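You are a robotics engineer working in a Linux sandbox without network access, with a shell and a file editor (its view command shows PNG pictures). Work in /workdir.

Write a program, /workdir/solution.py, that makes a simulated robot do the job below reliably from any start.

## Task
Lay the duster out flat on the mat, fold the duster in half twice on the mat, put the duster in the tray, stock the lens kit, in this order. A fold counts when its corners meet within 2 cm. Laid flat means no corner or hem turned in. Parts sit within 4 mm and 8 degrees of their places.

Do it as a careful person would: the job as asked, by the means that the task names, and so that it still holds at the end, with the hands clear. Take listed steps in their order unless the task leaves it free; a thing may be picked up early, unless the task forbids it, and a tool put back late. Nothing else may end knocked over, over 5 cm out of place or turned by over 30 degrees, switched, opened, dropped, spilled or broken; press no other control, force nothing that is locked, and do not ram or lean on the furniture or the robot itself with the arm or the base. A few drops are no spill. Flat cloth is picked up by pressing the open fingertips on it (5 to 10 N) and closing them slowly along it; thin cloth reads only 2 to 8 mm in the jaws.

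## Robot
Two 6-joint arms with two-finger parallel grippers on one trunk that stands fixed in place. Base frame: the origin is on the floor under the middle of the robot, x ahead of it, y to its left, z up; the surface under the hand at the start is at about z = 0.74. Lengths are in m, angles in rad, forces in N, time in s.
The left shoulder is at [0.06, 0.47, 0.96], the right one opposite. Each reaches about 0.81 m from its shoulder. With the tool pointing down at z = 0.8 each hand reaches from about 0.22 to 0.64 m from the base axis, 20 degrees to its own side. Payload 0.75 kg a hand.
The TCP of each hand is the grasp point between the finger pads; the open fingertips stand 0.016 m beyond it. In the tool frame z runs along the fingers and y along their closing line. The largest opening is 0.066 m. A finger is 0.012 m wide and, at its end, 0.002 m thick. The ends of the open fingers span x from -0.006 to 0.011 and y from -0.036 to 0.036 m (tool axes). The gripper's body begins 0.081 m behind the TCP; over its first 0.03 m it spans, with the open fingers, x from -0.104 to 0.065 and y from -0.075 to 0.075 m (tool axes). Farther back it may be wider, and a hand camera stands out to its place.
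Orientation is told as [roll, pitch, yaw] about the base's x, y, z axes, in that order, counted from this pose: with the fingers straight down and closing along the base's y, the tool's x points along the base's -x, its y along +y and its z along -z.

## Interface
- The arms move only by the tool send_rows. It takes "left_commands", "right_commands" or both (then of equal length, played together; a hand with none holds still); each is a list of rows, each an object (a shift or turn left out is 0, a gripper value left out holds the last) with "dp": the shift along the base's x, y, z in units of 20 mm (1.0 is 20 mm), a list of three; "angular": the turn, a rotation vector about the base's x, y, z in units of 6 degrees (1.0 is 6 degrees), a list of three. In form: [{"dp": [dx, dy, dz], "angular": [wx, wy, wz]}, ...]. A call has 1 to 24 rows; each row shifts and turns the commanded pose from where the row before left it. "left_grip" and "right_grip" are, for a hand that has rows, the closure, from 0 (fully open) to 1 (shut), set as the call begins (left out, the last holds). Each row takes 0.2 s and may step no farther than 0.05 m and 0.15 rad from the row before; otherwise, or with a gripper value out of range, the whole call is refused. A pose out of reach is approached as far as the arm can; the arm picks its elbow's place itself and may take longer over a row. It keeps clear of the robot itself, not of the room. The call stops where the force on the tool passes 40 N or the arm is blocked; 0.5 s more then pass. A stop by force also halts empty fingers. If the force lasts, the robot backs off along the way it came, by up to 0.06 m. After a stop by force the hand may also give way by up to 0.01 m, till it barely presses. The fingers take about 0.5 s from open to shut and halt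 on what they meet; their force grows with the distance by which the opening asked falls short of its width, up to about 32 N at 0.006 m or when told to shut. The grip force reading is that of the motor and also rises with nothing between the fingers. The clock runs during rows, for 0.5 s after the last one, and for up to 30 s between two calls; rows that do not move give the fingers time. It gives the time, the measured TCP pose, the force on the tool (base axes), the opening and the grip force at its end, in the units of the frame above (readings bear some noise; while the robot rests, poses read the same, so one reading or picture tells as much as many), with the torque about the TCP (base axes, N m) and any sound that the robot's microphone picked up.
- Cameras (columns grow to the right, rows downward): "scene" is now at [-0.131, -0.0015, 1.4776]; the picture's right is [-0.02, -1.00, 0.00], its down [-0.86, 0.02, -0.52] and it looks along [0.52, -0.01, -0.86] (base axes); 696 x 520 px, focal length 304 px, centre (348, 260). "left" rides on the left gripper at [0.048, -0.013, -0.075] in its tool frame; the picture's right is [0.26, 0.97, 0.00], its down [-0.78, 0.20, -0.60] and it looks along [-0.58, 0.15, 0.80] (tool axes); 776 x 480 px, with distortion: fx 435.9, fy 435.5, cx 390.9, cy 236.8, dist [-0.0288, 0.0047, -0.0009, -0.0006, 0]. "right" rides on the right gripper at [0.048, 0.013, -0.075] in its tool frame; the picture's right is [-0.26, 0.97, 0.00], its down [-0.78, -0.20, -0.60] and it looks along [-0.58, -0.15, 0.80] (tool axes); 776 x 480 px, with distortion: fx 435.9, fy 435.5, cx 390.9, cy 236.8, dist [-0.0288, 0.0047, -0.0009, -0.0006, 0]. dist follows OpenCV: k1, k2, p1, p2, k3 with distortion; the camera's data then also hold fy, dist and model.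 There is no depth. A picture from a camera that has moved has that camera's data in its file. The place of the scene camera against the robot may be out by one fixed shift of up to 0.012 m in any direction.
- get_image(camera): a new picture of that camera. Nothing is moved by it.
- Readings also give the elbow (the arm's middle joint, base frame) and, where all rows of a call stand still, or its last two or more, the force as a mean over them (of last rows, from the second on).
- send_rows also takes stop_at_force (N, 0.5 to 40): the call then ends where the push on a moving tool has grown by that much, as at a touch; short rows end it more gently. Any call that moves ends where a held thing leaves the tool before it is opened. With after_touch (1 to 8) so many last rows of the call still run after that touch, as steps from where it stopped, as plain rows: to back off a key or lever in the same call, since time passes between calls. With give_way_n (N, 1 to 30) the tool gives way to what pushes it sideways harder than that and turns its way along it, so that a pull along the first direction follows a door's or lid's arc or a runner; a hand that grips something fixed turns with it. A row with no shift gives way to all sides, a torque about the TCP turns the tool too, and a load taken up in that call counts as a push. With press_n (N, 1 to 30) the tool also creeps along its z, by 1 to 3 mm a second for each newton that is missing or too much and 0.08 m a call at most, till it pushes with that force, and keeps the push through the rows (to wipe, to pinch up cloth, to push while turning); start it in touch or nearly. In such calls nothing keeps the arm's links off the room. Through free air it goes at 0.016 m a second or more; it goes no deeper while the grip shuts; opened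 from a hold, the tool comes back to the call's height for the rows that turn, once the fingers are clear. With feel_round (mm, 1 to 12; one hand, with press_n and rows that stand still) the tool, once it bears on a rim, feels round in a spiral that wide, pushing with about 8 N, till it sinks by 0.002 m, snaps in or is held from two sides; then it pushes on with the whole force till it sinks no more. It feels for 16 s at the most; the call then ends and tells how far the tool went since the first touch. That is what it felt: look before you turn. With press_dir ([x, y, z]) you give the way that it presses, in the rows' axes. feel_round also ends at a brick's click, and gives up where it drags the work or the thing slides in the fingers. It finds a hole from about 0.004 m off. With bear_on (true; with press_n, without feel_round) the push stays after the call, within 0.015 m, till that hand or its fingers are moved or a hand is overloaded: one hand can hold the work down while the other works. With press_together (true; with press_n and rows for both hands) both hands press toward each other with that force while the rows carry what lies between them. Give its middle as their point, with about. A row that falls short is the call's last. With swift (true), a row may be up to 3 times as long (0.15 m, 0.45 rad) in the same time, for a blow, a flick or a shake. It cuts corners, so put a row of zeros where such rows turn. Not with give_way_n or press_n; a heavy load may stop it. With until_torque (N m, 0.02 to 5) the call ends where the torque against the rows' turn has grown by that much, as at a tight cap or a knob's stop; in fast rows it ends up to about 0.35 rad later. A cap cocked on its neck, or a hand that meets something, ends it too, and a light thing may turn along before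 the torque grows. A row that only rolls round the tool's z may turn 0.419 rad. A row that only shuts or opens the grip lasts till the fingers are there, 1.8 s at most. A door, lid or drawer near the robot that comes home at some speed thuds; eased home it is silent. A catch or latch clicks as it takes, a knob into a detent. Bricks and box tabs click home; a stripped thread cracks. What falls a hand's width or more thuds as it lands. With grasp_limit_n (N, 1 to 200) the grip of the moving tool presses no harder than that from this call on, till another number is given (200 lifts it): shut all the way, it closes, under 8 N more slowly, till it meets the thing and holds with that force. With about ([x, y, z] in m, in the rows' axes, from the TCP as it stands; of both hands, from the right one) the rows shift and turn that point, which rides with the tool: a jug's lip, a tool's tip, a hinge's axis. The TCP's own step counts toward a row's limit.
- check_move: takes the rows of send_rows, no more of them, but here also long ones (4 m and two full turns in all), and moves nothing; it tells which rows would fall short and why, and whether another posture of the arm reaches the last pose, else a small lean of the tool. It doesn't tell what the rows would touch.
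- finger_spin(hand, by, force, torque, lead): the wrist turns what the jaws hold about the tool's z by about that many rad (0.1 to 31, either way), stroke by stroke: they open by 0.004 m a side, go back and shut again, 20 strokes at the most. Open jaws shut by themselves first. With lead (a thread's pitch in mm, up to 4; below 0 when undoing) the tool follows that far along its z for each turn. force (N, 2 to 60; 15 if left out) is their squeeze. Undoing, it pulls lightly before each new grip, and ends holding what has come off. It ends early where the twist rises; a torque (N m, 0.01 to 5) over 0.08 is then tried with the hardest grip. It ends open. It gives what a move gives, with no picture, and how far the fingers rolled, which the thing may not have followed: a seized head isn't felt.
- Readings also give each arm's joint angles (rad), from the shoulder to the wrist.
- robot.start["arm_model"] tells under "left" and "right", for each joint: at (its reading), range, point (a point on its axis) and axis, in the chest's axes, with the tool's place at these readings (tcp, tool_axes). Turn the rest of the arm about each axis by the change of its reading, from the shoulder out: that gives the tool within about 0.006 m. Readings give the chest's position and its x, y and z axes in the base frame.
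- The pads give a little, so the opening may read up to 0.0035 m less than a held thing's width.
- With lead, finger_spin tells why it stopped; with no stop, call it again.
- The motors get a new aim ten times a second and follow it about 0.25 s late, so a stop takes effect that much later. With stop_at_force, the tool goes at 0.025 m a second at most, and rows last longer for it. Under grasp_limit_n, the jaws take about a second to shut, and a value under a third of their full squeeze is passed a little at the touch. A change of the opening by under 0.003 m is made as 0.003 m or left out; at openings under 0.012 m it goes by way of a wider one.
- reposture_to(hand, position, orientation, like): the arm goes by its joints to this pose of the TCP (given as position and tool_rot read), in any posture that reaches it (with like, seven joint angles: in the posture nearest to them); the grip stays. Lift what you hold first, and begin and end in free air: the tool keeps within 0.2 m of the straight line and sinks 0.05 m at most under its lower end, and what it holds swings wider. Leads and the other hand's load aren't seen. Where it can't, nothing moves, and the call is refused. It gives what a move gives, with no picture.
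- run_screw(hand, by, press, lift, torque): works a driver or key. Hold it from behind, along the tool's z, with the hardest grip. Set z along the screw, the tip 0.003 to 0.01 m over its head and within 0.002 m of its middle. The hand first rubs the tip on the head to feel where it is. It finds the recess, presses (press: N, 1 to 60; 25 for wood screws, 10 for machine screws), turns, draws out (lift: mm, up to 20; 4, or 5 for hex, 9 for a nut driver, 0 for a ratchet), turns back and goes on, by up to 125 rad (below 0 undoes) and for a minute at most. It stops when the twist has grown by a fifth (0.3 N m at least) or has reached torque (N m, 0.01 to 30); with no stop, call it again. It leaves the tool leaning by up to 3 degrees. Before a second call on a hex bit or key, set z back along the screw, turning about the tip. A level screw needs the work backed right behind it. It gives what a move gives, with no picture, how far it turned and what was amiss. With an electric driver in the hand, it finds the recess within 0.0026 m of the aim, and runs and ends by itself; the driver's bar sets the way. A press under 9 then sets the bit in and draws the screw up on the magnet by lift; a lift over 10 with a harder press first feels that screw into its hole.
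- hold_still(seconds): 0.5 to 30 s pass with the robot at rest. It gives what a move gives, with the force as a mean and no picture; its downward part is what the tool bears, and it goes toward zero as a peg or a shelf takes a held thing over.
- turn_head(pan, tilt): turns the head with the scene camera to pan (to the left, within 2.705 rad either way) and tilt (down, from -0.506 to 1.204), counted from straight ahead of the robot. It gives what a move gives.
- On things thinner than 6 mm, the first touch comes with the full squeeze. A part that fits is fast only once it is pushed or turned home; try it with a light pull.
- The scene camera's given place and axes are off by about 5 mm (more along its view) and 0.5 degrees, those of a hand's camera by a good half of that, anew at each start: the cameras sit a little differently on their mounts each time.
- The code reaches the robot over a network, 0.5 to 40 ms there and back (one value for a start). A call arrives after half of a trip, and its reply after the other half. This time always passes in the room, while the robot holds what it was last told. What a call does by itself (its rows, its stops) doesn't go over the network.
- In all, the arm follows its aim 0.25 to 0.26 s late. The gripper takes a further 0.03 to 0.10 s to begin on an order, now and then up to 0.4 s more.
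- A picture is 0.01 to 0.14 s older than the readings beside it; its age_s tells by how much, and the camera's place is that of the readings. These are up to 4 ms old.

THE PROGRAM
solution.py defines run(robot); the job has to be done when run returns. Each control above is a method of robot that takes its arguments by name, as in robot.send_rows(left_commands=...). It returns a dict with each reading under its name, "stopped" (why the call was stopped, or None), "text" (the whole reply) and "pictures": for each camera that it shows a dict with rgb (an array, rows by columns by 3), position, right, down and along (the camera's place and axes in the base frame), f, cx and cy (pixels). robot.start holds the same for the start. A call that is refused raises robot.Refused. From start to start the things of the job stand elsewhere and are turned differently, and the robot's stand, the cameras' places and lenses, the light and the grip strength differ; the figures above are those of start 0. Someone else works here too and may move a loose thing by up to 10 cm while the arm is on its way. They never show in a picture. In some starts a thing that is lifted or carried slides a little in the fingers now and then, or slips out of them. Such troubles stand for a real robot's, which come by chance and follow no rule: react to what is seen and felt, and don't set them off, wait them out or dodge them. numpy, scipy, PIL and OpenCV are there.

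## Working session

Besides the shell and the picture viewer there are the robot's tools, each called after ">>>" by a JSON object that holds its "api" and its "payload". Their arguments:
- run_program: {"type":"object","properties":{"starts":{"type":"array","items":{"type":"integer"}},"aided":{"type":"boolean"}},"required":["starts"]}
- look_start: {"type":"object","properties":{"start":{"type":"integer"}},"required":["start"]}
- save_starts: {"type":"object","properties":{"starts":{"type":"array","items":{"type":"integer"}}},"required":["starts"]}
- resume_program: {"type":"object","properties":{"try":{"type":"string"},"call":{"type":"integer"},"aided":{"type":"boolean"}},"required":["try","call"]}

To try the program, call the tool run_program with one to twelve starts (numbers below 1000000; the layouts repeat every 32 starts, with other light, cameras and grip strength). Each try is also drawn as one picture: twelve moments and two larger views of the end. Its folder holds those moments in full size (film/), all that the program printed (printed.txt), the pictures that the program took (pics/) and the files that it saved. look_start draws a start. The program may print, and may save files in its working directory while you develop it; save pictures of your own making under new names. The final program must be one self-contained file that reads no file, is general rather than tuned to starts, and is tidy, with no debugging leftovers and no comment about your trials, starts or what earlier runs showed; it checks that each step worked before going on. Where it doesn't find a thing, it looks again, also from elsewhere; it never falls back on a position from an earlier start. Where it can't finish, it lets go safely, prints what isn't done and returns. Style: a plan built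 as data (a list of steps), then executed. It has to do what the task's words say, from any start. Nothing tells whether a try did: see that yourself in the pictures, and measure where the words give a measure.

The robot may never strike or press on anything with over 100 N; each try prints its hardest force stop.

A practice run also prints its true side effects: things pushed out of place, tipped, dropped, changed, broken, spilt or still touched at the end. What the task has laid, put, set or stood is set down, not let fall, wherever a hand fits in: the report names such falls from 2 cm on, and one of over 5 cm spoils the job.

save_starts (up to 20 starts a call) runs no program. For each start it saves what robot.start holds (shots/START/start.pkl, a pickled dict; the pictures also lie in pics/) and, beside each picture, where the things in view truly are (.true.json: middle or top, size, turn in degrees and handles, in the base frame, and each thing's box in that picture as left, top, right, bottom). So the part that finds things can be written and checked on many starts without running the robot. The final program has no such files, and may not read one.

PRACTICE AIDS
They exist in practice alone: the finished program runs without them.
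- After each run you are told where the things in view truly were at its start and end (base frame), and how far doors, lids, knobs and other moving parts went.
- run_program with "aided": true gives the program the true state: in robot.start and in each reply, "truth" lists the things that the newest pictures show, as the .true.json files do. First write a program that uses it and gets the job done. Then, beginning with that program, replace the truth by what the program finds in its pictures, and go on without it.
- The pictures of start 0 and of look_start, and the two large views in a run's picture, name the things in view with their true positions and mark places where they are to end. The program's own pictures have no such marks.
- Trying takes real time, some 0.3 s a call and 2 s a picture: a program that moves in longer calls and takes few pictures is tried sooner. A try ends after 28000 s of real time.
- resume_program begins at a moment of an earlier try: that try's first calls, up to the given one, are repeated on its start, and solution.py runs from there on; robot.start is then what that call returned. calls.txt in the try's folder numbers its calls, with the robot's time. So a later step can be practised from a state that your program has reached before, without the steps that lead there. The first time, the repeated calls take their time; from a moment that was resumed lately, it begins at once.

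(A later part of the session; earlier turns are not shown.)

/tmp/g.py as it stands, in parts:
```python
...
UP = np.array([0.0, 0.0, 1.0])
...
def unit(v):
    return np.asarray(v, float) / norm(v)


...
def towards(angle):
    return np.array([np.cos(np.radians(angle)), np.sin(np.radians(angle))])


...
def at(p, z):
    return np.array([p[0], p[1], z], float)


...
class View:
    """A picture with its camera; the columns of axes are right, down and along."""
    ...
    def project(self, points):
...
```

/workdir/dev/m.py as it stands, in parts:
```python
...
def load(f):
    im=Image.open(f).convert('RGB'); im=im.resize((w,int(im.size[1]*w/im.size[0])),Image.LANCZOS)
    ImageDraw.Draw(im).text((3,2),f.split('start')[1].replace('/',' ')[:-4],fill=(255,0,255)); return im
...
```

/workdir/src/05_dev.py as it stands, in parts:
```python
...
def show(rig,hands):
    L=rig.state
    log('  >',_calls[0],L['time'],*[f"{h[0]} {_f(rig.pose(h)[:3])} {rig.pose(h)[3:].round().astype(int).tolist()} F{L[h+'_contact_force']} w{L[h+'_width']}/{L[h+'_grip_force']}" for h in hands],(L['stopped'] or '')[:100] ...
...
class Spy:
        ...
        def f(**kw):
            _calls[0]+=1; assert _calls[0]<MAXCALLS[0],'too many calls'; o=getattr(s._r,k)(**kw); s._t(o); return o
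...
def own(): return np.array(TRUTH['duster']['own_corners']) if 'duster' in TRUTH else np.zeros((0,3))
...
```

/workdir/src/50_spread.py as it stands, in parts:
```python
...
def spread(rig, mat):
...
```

View /workdir/pics/a.png

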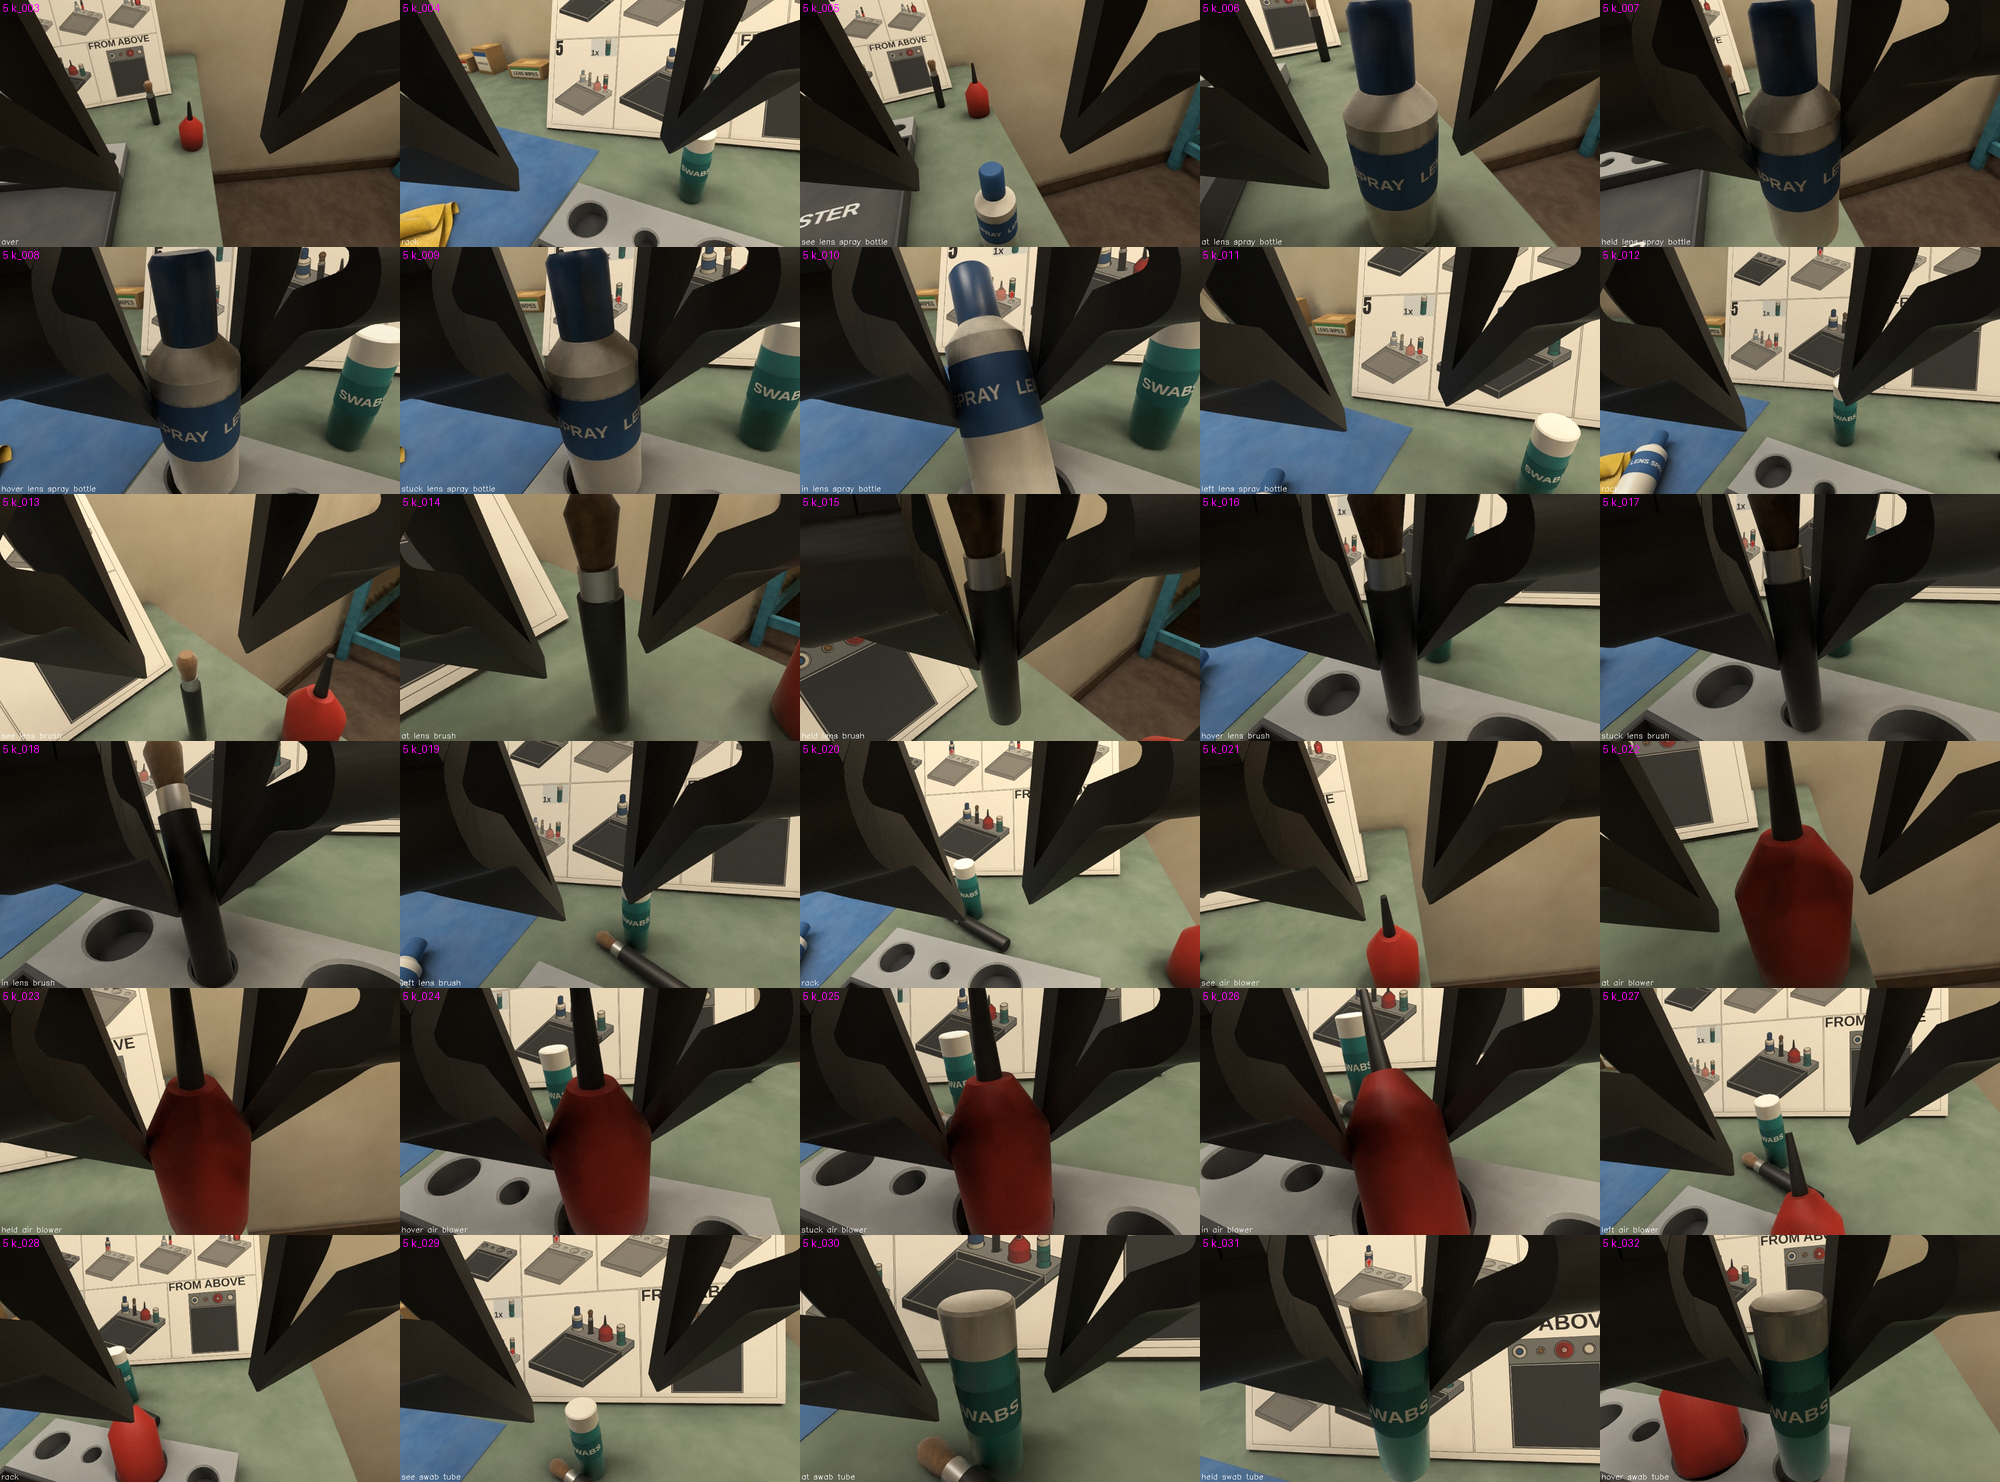

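```bash
cd /workdir; grep -h MOVED runs/036_*/log.txt | sort | uniq -c; cat > /tmp/k3.py <<'E'
def log(*a): print(*a)
exec(open('/tmp/g.py').read())
import pickle
rows=[]
for s in (1,30):
    D=pickle.load(open(f'/workdir/runs/036_start{s}/D.pkl','rb')); row=[]
    for d in D:
        if d['tag'].startswith('at '):
            v=View(**d['view']); t=d['truth'][d['tag'][3:]]; foot=np.r_[t['centre'][:2],0.74]
            h=unit(at(foot-v.position,0)); side=np.cross(h,UP)
            zs=np.arange(0.115,-0.025,-0.0002); ys=np.arange(-0.045,0.045,0.0002)
            g=foot+zs[:,None,None]*UP+ys[None,:,None]*side
            px=v.project(g).astype(np.float32); im=cv2.remap(v.rgb,px[...,0],px[...,1],cv2.INTER_CUBIC)
            im=(255*(im/255.)**0.55).astype(np.uint8)
            for k,z in enumerate(range(110,-21,-10)):
                y=int((0.115-z/1000)/0.0002); cv2.line(im,(0,y),(20,y),(255,255,0)); cv2.putText(im,str(z),(22,y+4),0,0.4,(255,255,0))
            for yy in range(-40,41,10): x=int((yy+45)/0.2); cv2.line(im,(x,0),(x,12),(255,255,0))
            row.append(im); print(d['tag'],(v.position-foot).round(3))
    rows.append(np.hstack(row))
cv2.imwrite('/workdir/pics/a.png',np.vstack(rows)[...,::-1])
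E
python3 /tmp/k3.py
```

```text
     24 MOVED [0.0, 0.0, 0.0]
at lens spray bottle [-0.076 -0.015  0.102]
at lens brush [-0.078 -0.013  0.104]
at air blower [-0.078  0.009  0.098]
at swab tube [-0.078 -0.009  0.103]
at lens spray bottle [-0.089  0.01   0.077]
at lens brush [-0.068 -0.048  0.105]
at air blower [-0.07  -0.034  0.092]
at swab tube [-0.074 -0.031  0.115]
```

View /workdir/pics/a.png

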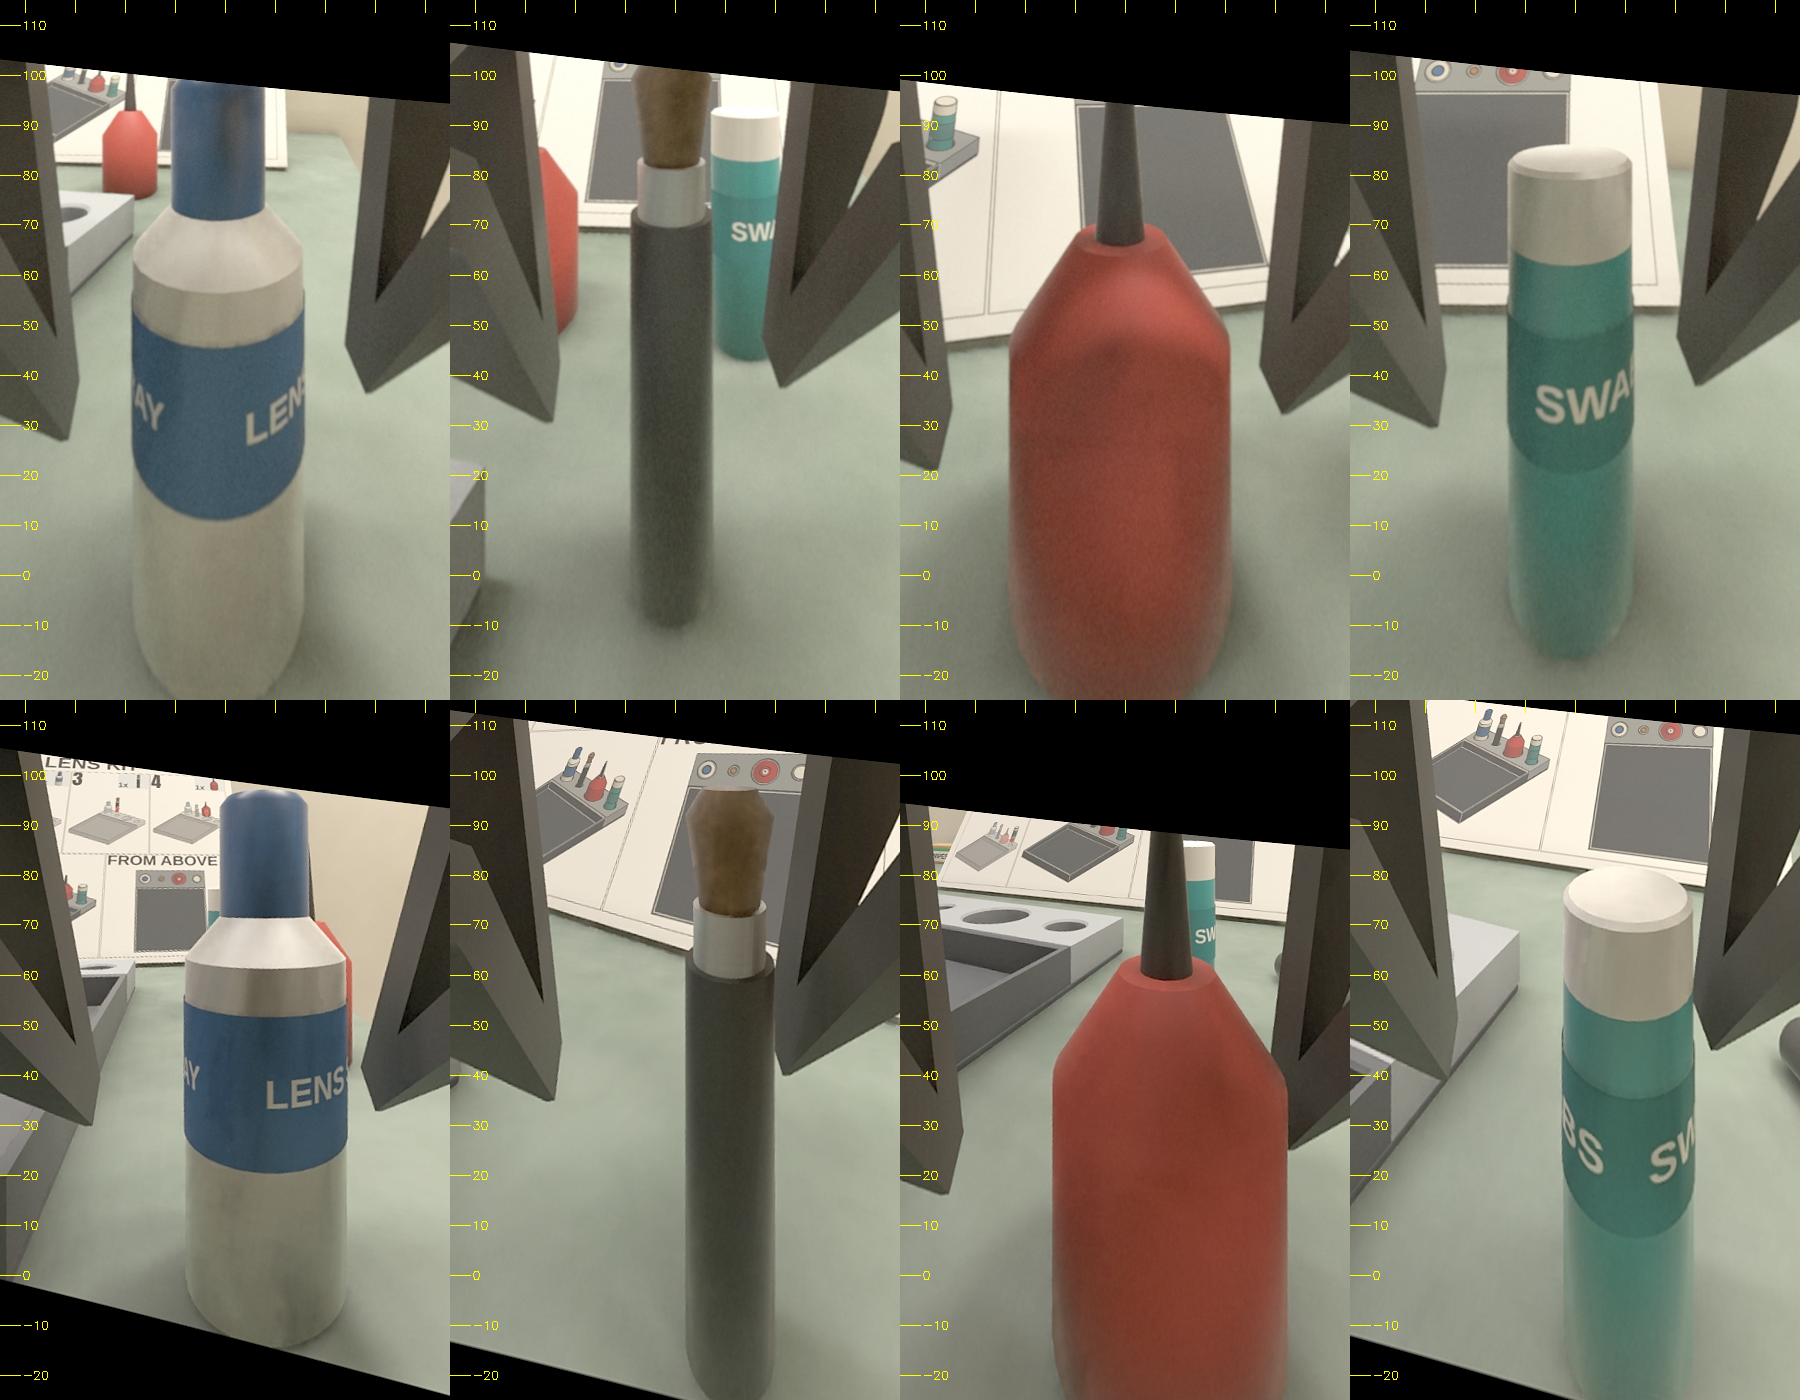

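```bash
cd /workdir; python3 - <<'E'
import pickle,cv2,numpy as np
ims=[]
for s in (1,5,8,12,14,30):
    D=pickle.load(open(f'runs/036_start{s}/D.pkl','rb'))
    ims.append(cv2.resize(D[1]['view']['rgb'][130:340,270:490],None,fx=3,fy=3,interpolation=cv2.INTER_CUBIC))
a=np.vstack([np.hstack(ims[:3]),np.hstack(ims[3:])])
b=np.hstack([cv2.resize(D[i]['view']['rgb'],(660,493)) for i in (0,1)]+[cv2.resize(D[2]['view']['rgb'][::-1,::-1],(660,493))])
cv2.imwrite('pics/a.png',np.vstack([a,b])[...,::-1])
E
```

```text
(no output)
```

View /workdir/pics/a.png

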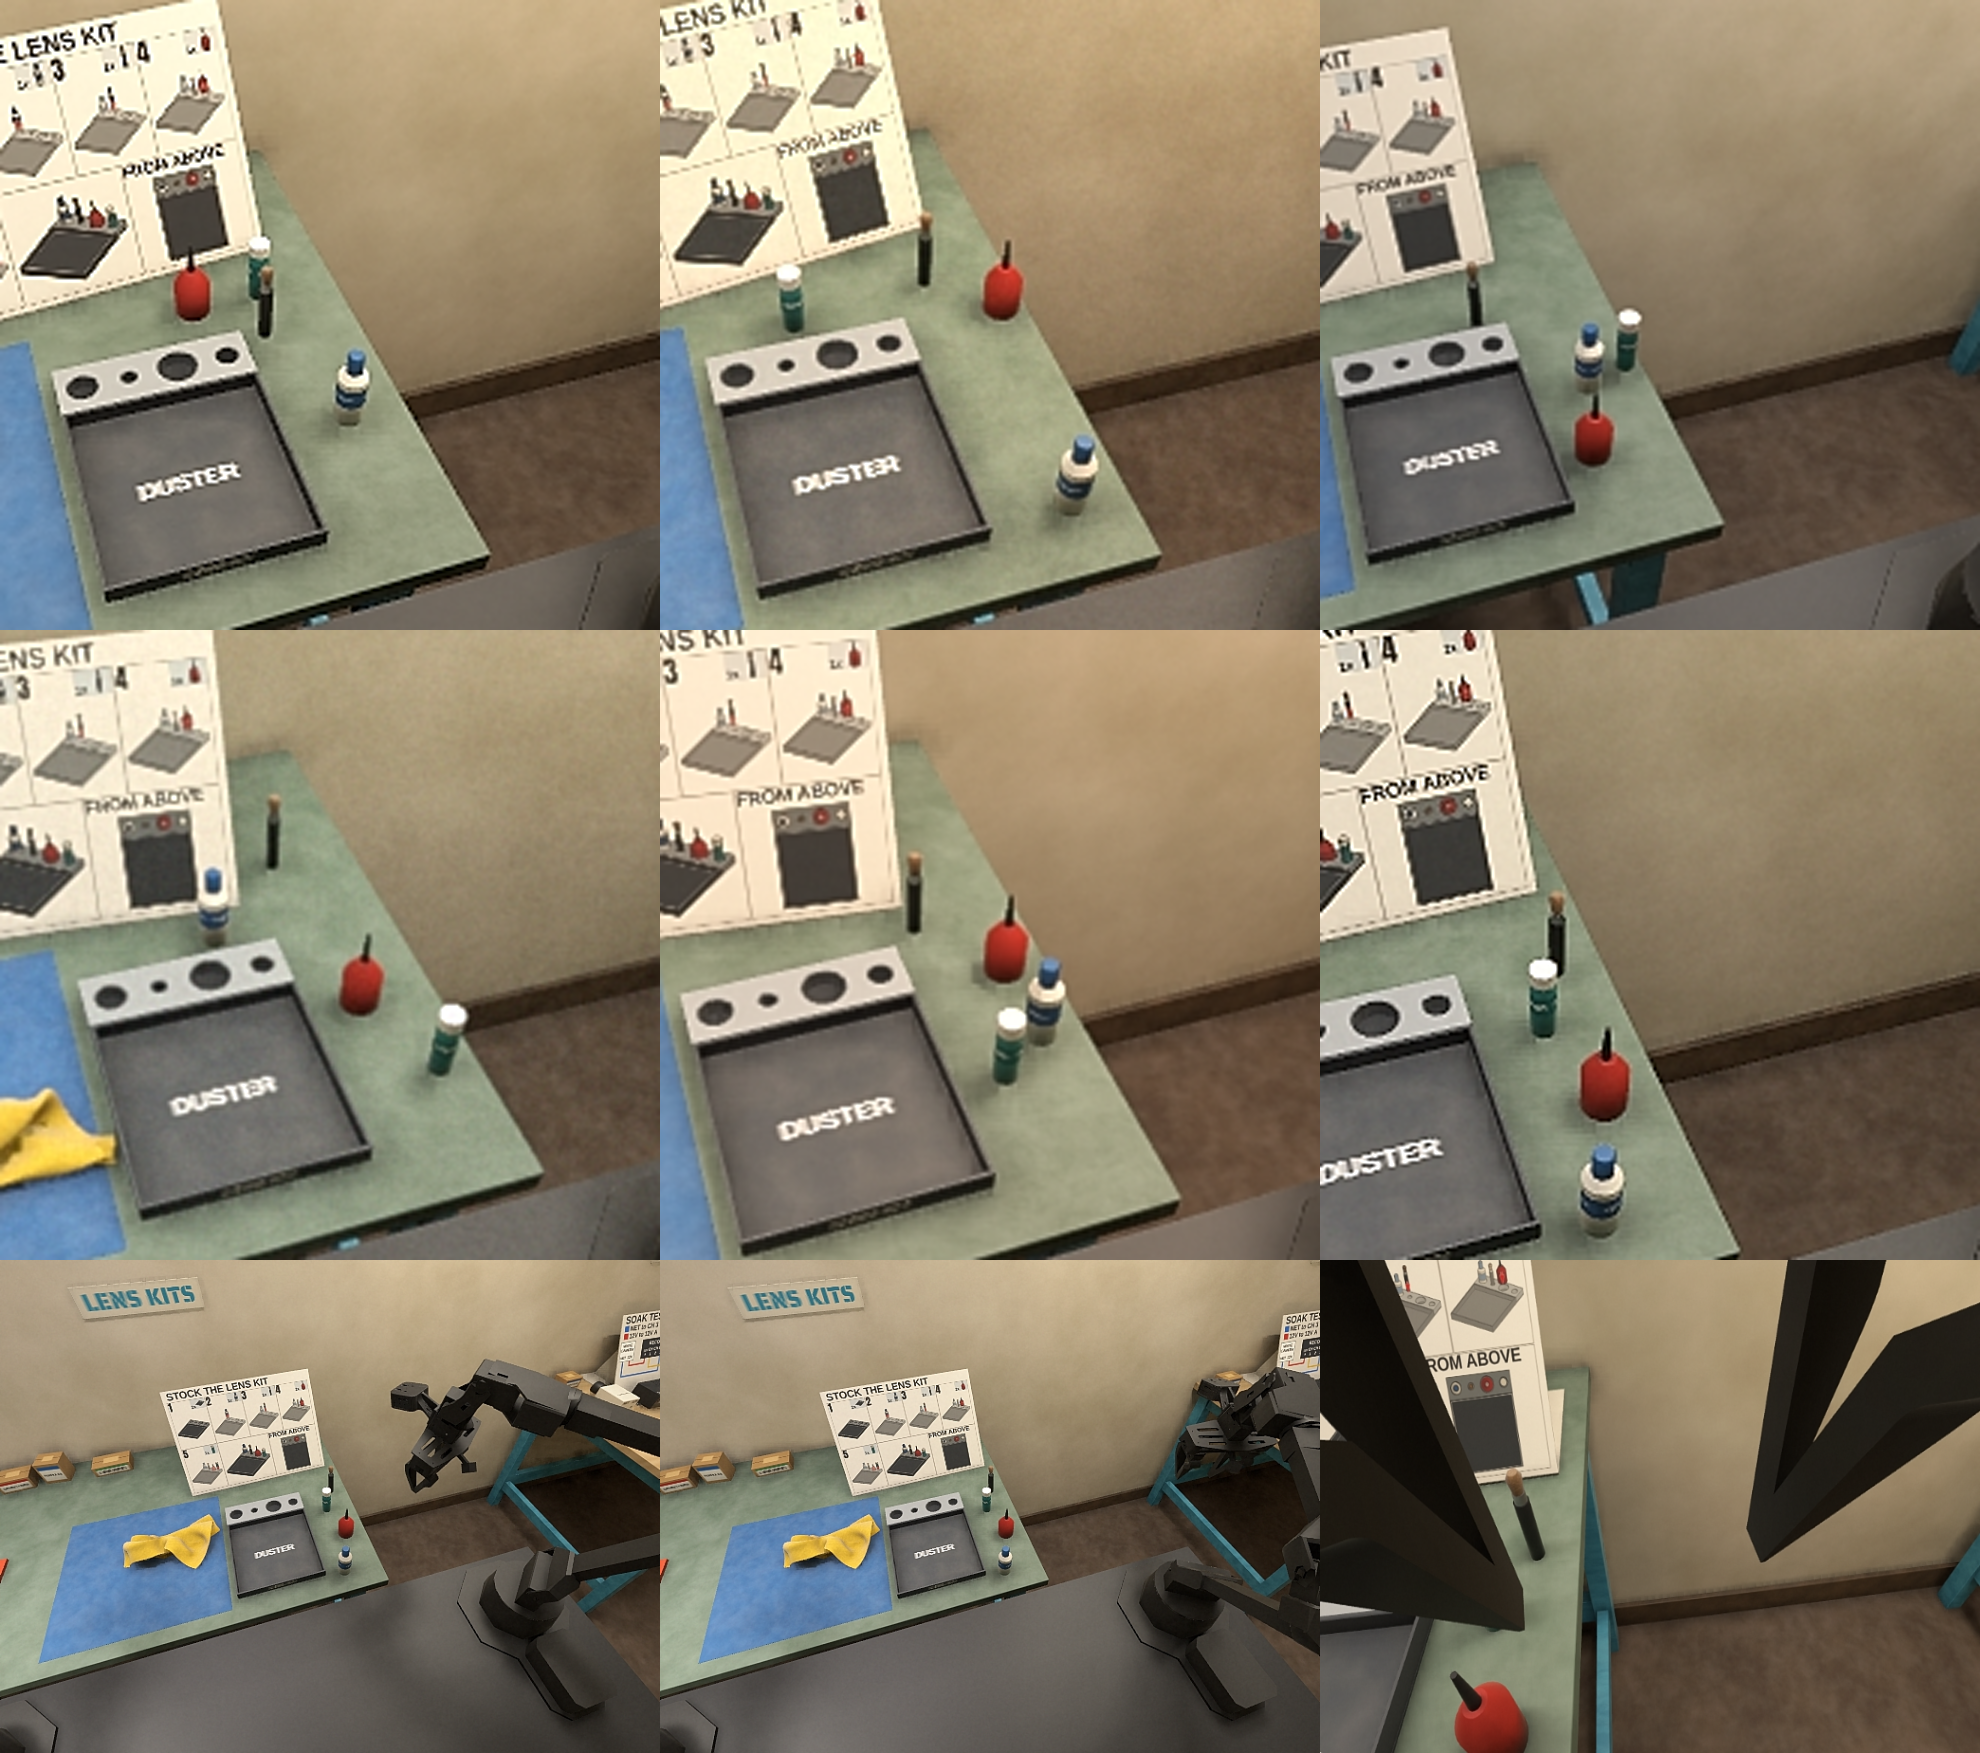

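```bash
cd /workdir; cat > src/25_fitting.py <<'E'


# ---------------------------------------------------------------- fitting shapes to pictures

def log_colours(view, blur=0.8):
    return np.log(cv2.GaussianBlur(view.rgb.astype(np.float32), (0, 0), blur) + 12)


def read_at(picture, view, points):
    """The picture's values where it shows these points; not a number outside it."""
    pixels = np.clip(view.project(points), -1e4, 1e4).astype(np.float32).reshape(len(points), -1, 2)
    values = cv2.remap(picture, pixels[..., 0], pixels[..., 1], cv2.INTER_LINEAR, borderValue=[np.nan] * 4)
    return values.reshape(points.shape[:-1] + picture.shape[2:])


def grid_round(centre, half, step):
    lines = [middle + np.arange(-reach, reach + pace / 2, pace) for middle, reach, pace in zip(centre, half, step)]
    return np.stack(np.meshgrid(*lines), -1).reshape(-1, len(centre))


def fit(score, guess, spread, blurs):
    """The values near a guess that score best, and their score.

    Ever closer swarms of values are tried; score also takes the width of the edges that it is to look for.
    """
    random = np.random.default_rng(0)
    middle, scatter = np.zeros(len(guess)), np.eye(len(guess))
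    for blur in np.geomspace(*blurs, 14):
        tries = random.multivariate_normal(middle, scatter, 300)
        scores = score(guess + tries * spread, blur) - 0.004 * np.sum(tries ** 2, axis=1)
        best = tries[np.argsort(-scores)[:40]]
        scatter = 0.3 * scatter + 0.7 * (best - middle).T @ (best - middle) / len(best)
        middle = best.mean(0)
    found = guess + middle * spread
    return found, score(found[None], blurs[1])[0]
E
cat > src/75_kitsight.py <<'E'


# ---------------------------------------------------------------- seeing the lens kit

@dataclass
class Part:
    """A round part, made of bands (top, radius at the bottom, radius at the top, colour) from its foot up.

    hole is the place of its hole, to the left of the rack's middle; grips are heights at which to hold it.
    """
    name: str
    hole: float
    grips: tuple
    bands: list

    @property
    def radius(self):
        return self.bands[0][1]

    @property
    def height(self):
        return self.bands[-1][0]

    def slices(self, spacing):
        """Rows of (height, radius, slope, band), about that far apart."""
        rows, bottom = [], 0
        for band, (top, lower, upper, _) in enumerate(self.bands):
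            count = max(1, round((top - bottom) / spacing))
            rows += [(bottom + share * (top - bottom), lower + share * (upper - lower), (upper - lower) / (top - bottom), band)
                     for share in (np.arange(count) + 0.5) / count]
            bottom = top
        return np.array(rows)


WHITE, BLUE, BLACK, BROWN = (215, 205, 185), (40, 80, 130), (32, 32, 28), (150, 105, 65)
RED, TEAL = (165, 35, 25), (30, 105, 90)
KIT = [
    Part("lens spray bottle", 0.0797, (0.045, 0.054),
         [(0.028, 0.016, 0.016, None), (0.054, 0.0163, 0.0163, BLUE), (0.062, 0.016, 0.016, WHITE),
          (0.072, 0.016, 0.0105, WHITE), (0.096, 0.0088, 0.0088, BLUE)]),
    Part("lens brush", 0.029, (0.047, 0.058),
         [(0.068, 0.008, 0.008, BLACK), (0.079, 0.0065, 0.0065, None), (0.095, 0.0055, 0.008, BROWN),
          (0.101, 0.008, 0.0053, BROWN)]),
    Part("air blower", -0.026, (0.04,),
         [(0.044, 0.021, 0.021, RED), (0.065, 0.021, 0.0083, RED), (0.1, 0.0047, 0.0027, BLACK)]),
    Part("swab tube", -0.0832, (0.045, 0.06),
         [(0.026, 0.012, 0.012, TEAL), (0.051, 0.0123, 0.0123, TEAL), (0.063, 0.012, 0.012, TEAL),
          (0.081, 0.012, 0.012, WHITE)]),
]
RACK_TOP, HOLE_FLOOR, HOLE_EDGE = 0.764, 0.744, 0.0023
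RACK_HALF = np.array([0.032, 0.108])


def facing(view, feet, axes):
    """For parts with these feet and axes: the ways to the camera and sideways, and the camera's distance and height."""
    sight = view.position - feet
    height = np.sum(sight * axes, axis=-1, keepdims=True)
    front = sight - height * axes
    distance = norm(front, axis=-1, keepdims=True)
    return front / distance, np.cross(axes, front / distance), distance, height


def colour_match(view, part, feet):
    """How much more like the part's colours the picture is where it would stand than beside that."""
    colours = log_colours(view, 0.5)
    front, side, _, _ = facing(view, feet, UP)
    scores, weights = [], []
    rows = part.slices(0.008)
    for band, (_, _, _, colour) in enumerate(part.bands):
        if colour is None:
            continue
        gap = colours - np.log(np.array(colour, np.float32) + 12)
        shade = gap.mean(2)
        likeness = np.exp(-(shade / 0.7) ** 2 - np.sum((gap - shade[..., None]) ** 2, axis=2) / 0.35 ** 2)
        z, radius = rows[rows[:, 3] == band, :2].T[..., None]
        left, *inside, right = [
            np.nan_to_num(read_at(likeness, view, feet[:, None] + z * UP + ahead * radius * front[:, None]
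                                  + (across * radius + beyond) * side[:, None])).mean(1)
            for across, ahead, beyond in [(-1, 0, -0.005), (-0.55, 0.8, 0), (0, 1, 0), (0.55, 0.8, 0), (1, 0, 0.005)]]
        scores.append(np.mean(inside, axis=0) - (left + right) / 2)
        weights.append(len(z) * (0.4 if colour == WHITE else 1))
    return np.average(scores, axis=0, weights=weights)


def axes_of(values):
    axes = np.c_[values[:, 3:5], np.ones(len(values))]
    return axes / norm(axes, axis=1, keepdims=True)


def part_in(view, part, foot, axis, spread):
    """The part's foot and axis as its edges show them in a close view, and how well they show."""
    colours = log_colours(view)
    z, radius, slope, _ = part.slices(0.003).T
    rims = [(0, part.radius)] + [(top, upper) for top, _, upper, _ in part.bands[:-1]]
    rim_z, rim_radius = np.repeat(rims, 9, axis=0).T
    rim_angle = np.tile(np.linspace(-1.1, 1.1, 9), len(rims))

    def score(values, blur):
        feet, axes = values[:, :3], axes_of(values)
        front, side, distance, height = facing(view, feet, axes)
        grazing = np.arccos(np.clip((radius + slope * (height - z)) / distance, -1, 1))
        angles = np.c_[grazing, -grazing, np.tile(rim_angle, (len(values), 1))][..., None]
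        outward = np.cos(angles) * front[:, None] + np.sin(angles) * side[:, None]
        points = feet[:, None] + np.r_[z, z, rim_z][:, None] * axes[:, None] + np.r_[radius, radius, rim_radius][:, None] * outward
        across = blur * np.where(np.arange(len(points[0]))[:, None] < 2 * len(z), outward, axes[:, None])
        step = norm(read_at(colours, view, points + across) - read_at(colours, view, points - across), axis=-1)
        return np.nan_to_num(step / (step + 0.3), nan=0.25).mean(1)

    found, quality = fit(score, np.r_[foot, axis[:2] / axis[2]], spread, (max(0.0012, max(spread[:3]) / 2), 0.0003))
    return found[:3], axes_of(found[None])[0], quality


def placed(points, places):
    """Points of the rack's own frame, for each of its places (x, y, z, heading)."""
    x, y, z, angle = np.atleast_2d(places).T[..., None]
    c, s = towards(angle)
    return np.stack(np.broadcast_arrays(x + c * points[:, 0] - s * points[:, 1],
                                        y + s * points[:, 0] + c * points[:, 1], z), -1)


def rack_edges(inset):
    """Points of the rack's top that lie that far from the edges of its holes and its own."""
    ring = towards(np.arange(0, 360, 12)).T
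    along = np.linspace(-0.9, 0.9, 16)
    border = [(side, s) for side in (-1, 1) for s in along] + [(s, side) for side in (-1, 1) for s in along[1::3]]
    return np.vstack([ring * (part.radius + HOLE_EDGE + inset) + [0, part.hole] for part in KIT]
                     + [np.array(border) * (RACK_HALF - inset)])


def rack_match(view):
    """A function that scores places of the rack by how much lighter its top is than what borders on it."""
    light = log_colours(view, 0.6).mean(2)

    def score(places, blur):
        step = read_at(light, view, placed(rack_edges(blur), places)) - read_at(light, view, placed(rack_edges(-blur), places))
        return np.nan_to_num(step / (np.abs(step) + 0.15), nan=0.1).mean(1)

    return score


def rack_in(view, rack, spread):
    """The rack's place (x, y, z, heading) as a view shows it, and how well it shows."""
    return fit(rack_match(view), rack, spread, (max(0.001, max(spread[:3]) / 2), 0.0005))


def hole_of(part, rack):
    return placed(np.array([[0, part.hole]]), rack)[0, 0]
E
cat src/10_geometry.py src/20_pictures.py src/25_fitting.py src/75_kitsight.py > /tmp/g.py; cat > /tmp/k4.py <<'E'
def log(*a): print(*a)
exec(open('/tmp/g.py').read())
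import pickle,time
np.set_printoptions(precision=1,suppress=True,linewidth=200)
def test(s,v,T,tag):
    tr=np.array(T['tray']['centre'][:2]); out=[]
    t=time.time()
    places=grid_round([0.55,-0.14,RACK_TOP,0],[0.14,0.2,0,12],[0.006,0.006,1,4]); f=rack_match(v); sc=np.concatenate([f(p,0.004) for p in np.array_split(places,8)])
    r=places[sc.argmax()]; out.append(f"rack {(r[:2]-tr-[0.108,0])*1000} {r[3]} {sc.max():.2f} t{time.time()-t:.1f}")
    for p in KIT:
        if p.name not in T: continue
        feet=grid_round([0.52,tr[1]-0.14,0.74],[0.28,0.22,0],[0.004,0.003,1]); sc=colour_match(v,p,feet); b=feet[sc.argmax()]
        c=np.array(T[p.name]['centre'][:2]); far=norm(feet[:,:2]-c,axis=1)>0.05
        out.append(f"{p.name.split()[-1]} {(b[:2]-c)*1000} {sc[~far].max():.2f}/{sc[far].max():.2f}")
    print(s,tag,' | '.join(out),f"t{time.time()-t:.1f}")
for s in (1,5,8,12,14,30):
    D=pickle.load(open(f'/workdir/runs/036_start{s}/D.pkl','rb'))
    test(s,View(**D[1]['view']),D[1]['truth'],'scene')
E
python3 /tmp/k4.py
```

```text
1 scene rack [-1. -6.] 0.0 0.82 t0.6 | bottle [  1. -10.] 0.21/0.11 | brush [ 4. -8.] 0.57/0.29 | blower [13. -9.] 0.42/0.21 | tube [-155.  168.] 0.07/0.08 t1.3
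5 scene rack [-1. -6.] 0.0 0.77 t0.6 | bottle [190. 243.] 0.09/0.10 | brush [  6. -13.] 0.57/0.28 | blower [  8. -18.] 0.45/0.26 | tube [ 1. -8.] 0.09/0.07 t1.4
8 scene rack [ 3. 10.] 0.0 0.77 t0.7 | bottle [13.  2.] 0.20/0.10 | brush [14.  8.] 0.57/0.36 | blower [12.  5.] 0.42/0.20 | tube [18.  0.] 0.09/0.08 t1.5
12 scene rack [11.  2.] 0.0 0.74 t0.6 | bottle [18. -2.] 0.24/0.13 | brush [20. -6.] 0.54/0.36 | blower [16. -7.] 0.38/0.22 | tube [ 16. -11.] 0.11/0.06 t1.4
14 scene rack [ -1. -12.] 0.0 0.80 t0.7 | bottle [  7. -20.] 0.17/0.10 | brush [  6. -15.] 0.58/0.28 | blower [ 13. -22.] 0.47/0.29 | tube [  8. -19.] 0.08/0.08 t1.4
30 scene rack [11. -4.] 0.0 0.82 t0.7 | bottle [12. -8.] 0.21/0.11 | brush [ 24. -12.] 0.55/0.32 | blower [ 17. -11.] 0.48/0.23 | tube [19. -9.] 0.18/0.09 t1.5
```

```bash
cd /workdir; cat > /tmp/k5.py <<'E'
def log(*a): print(*a)
exec(open('/tmp/g.py').read())
import pickle,time
np.set_printoptions(precision=0,suppress=True,linewidth=200)
for s in (1,5,8,12,14,30):
    D=pickle.load(open(f'/workdir/runs/036_start{s}/D.pkl','rb'))
    for d in D:
        v=View(**d['view']); T=d['truth']; out=[]
        for p in KIT:
            if not(d['tag']=='scene2' or d['tag']=='see '+p.name): continue
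            c=np.r_[T[p.name]['centre'][:2],0.74]
            feet=grid_round(c,[0.03,0.03,0],[0.002,0.002,1]); sc=colour_match(v,p,feet); b=feet[sc.argmax()]
            front=facing(v,b[None],UP)[0][0]; rows=p.slices(0.004)
            for band,bd in enumerate(p.bands):
                if bd[3] is None: continue
                r=rows[rows[:,3]==band]; pts=b+r[:,:1]*UP+r[:,1:2]*front
                out.append(f"{p.name.split()[-1][:3]}{band} {np.nanmedian(read_at(v.rgb.astype(np.float32),v,pts[None])[0],axis=0).round().astype(int).tolist()}".replace(', ',','))
        if out and d['tag']=='scene2': print(s,d['tag'][:3],*out)
        elif out: print('    ',*out,end='')
    print()
E
python3 /tmp/k5.py 2>/dev/null
```

```text
1 sce bot1 [35,51,62] bot2 [172,164,140] bot3 [213,206,184] bot4 [43,65,89] bru0 [30,29,22] bru2 [84,62,40] bru3 [156,127,95] blo0 [141,42,32] blo1 [189,57,44] blo2 [28,17,13] tub0 [31,49,38] tub1 [43,70,57] tub2 [46,88,75] tub3 [177,168,144]
     bot1 [28,46,57] bot2 [148,139,112] bot3 [235,222,194] bot4 [38,59,80]     bru0 [31,33,25] bru2 [72,52,31] bru3 [141,106,71]     blo0 [125,36,26] blo1 [176,50,39] blo2 [43,38,33]     tub0 [39,72,57] tub1 [36,73,61] tub2 [76,99,80] tub3 [197,186,158]
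5 sce bot1 [64,67,63] bot2 [214,195,167] bot3 [178,163,141] bot4 [41,61,81] bru0 [23,22,14] bru2 [80,58,31] bru3 [145,109,72] blo0 [133,38,25] blo1 [192,55,41] blo2 [74,58,34] tub0 [27,43,33] tub1 [51,81,70] tub2 [53,86,74] tub3 [174,159,138]
     bot1 [20,32,39] bot2 [164,149,124] bot3 [127,117,101] bot4 [24,40,54]     bru0 [30,31,24] bru2 [78,58,37] bru3 [144,109,74]     blo0 [106,28,18] blo1 [148,40,28] blo2 [28,26,20]     tub0 [27,52,42] tub1 [27,62,52] tub2 [120,108,84] tub3 [239,222,191]
8 sce bot1 [37,46,60] bot2 [222,209,189] bot3 [144,137,127] bot4 [35,60,90] bru0 [15,17,12] bru2 [66,53,37] bru3 [113,89,66] blo0 [80,21,16] blo1 [145,39,30] blo2 [36,40,27] tub0 [23,48,41] tub1 [39,60,53] tub2 [117,107,94] tub3 [255,255,247]
     bot1 [66,82,97] bot2 [172,167,149] bot3 [214,209,191] bot4 [49,78,111]     bru0 [30,31,28] bru2 [92,70,46] bru3 [175,145,116]     blo0 [103,30,22] blo1 [162,48,37] blo2 [25,25,21]     tub0 [35,57,47] tub1 [22,53,45] tub2 [26,66,59] tub3 [117,111,92]
12 sce bot1 [56,72,90] bot2 [228,221,200] bot3 [217,215,199] bot4 [44,77,107] bru0 [20,22,13] bru2 [86,70,47] bru3 [163,139,107] blo0 [113,34,25] blo1 [160,52,38] blo2 [57,58,39] tub0 [28,55,44] tub1 [42,75,60] tub2 [129,125,104] tub3 [241,238,235]
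     bot1 [25,40,57] bot2 [145,147,133] bot3 [169,174,164] bot4 [31,57,86]     bru0 [20,24,20] bru2 [71,57,38] bru3 [121,103,78]     blo0 [87,26,20] blo1 [113,33,26] blo2 [18,18,15]     tub0 [33,58,49] tub1 [24,57,49] tub2 [98,98,81] tub3 [230,238,233]
14 sce bot1 [51,60,63] bot2 [225,209,180] bot3 [176,165,143] bot4 [42,64,87] bru0 [26,24,16] bru2 [83,60,37] bru3 [142,104,70] blo0 [123,34,24] blo1 [180,53,39] blo2 [60,54,33] tub0 [32,55,43] tub1 [38,66,53] tub2 [128,117,92] tub3 [255,255,249]
     bot1 [60,71,78] bot2 [177,155,123] bot3 [180,161,133] bot4 [43,63,81]     bru0 [36,36,29] bru2 [88,64,40] bru3 [162,121,84]     blo0 [128,35,24] blo1 [169,47,33] blo2 [34,30,24]     tub0 [56,86,66] tub1 [36,70,56] tub2 [44,84,66] tub3 [145,129,99]
30 sce bot1 [21,34,44] bot2 [187,176,155] bot3 [153,143,129] bot4 [32,56,81] bru0 [24,25,19] bru2 [119,86,57] bru3 [173,152,120] blo0 [107,30,22] blo1 [152,44,34] blo2 [21,15,8] tub0 [26,52,44] tub1 [37,70,60] tub2 [121,115,99] tub3 [250,250,247]
     bot1 [25,41,52] bot2 [178,165,139] bot3 [147,139,125] bot4 [33,55,75]     bru0 [30,31,23] bru2 [77,55,32] bru3 [148,113,79]     blo0 [109,29,20] blo1 [151,40,30] blo2 [27,24,20]     tub0 [31,62,50] tub1 [29,64,53] tub2 [122,112,88] tub3 [255,255,233]
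```

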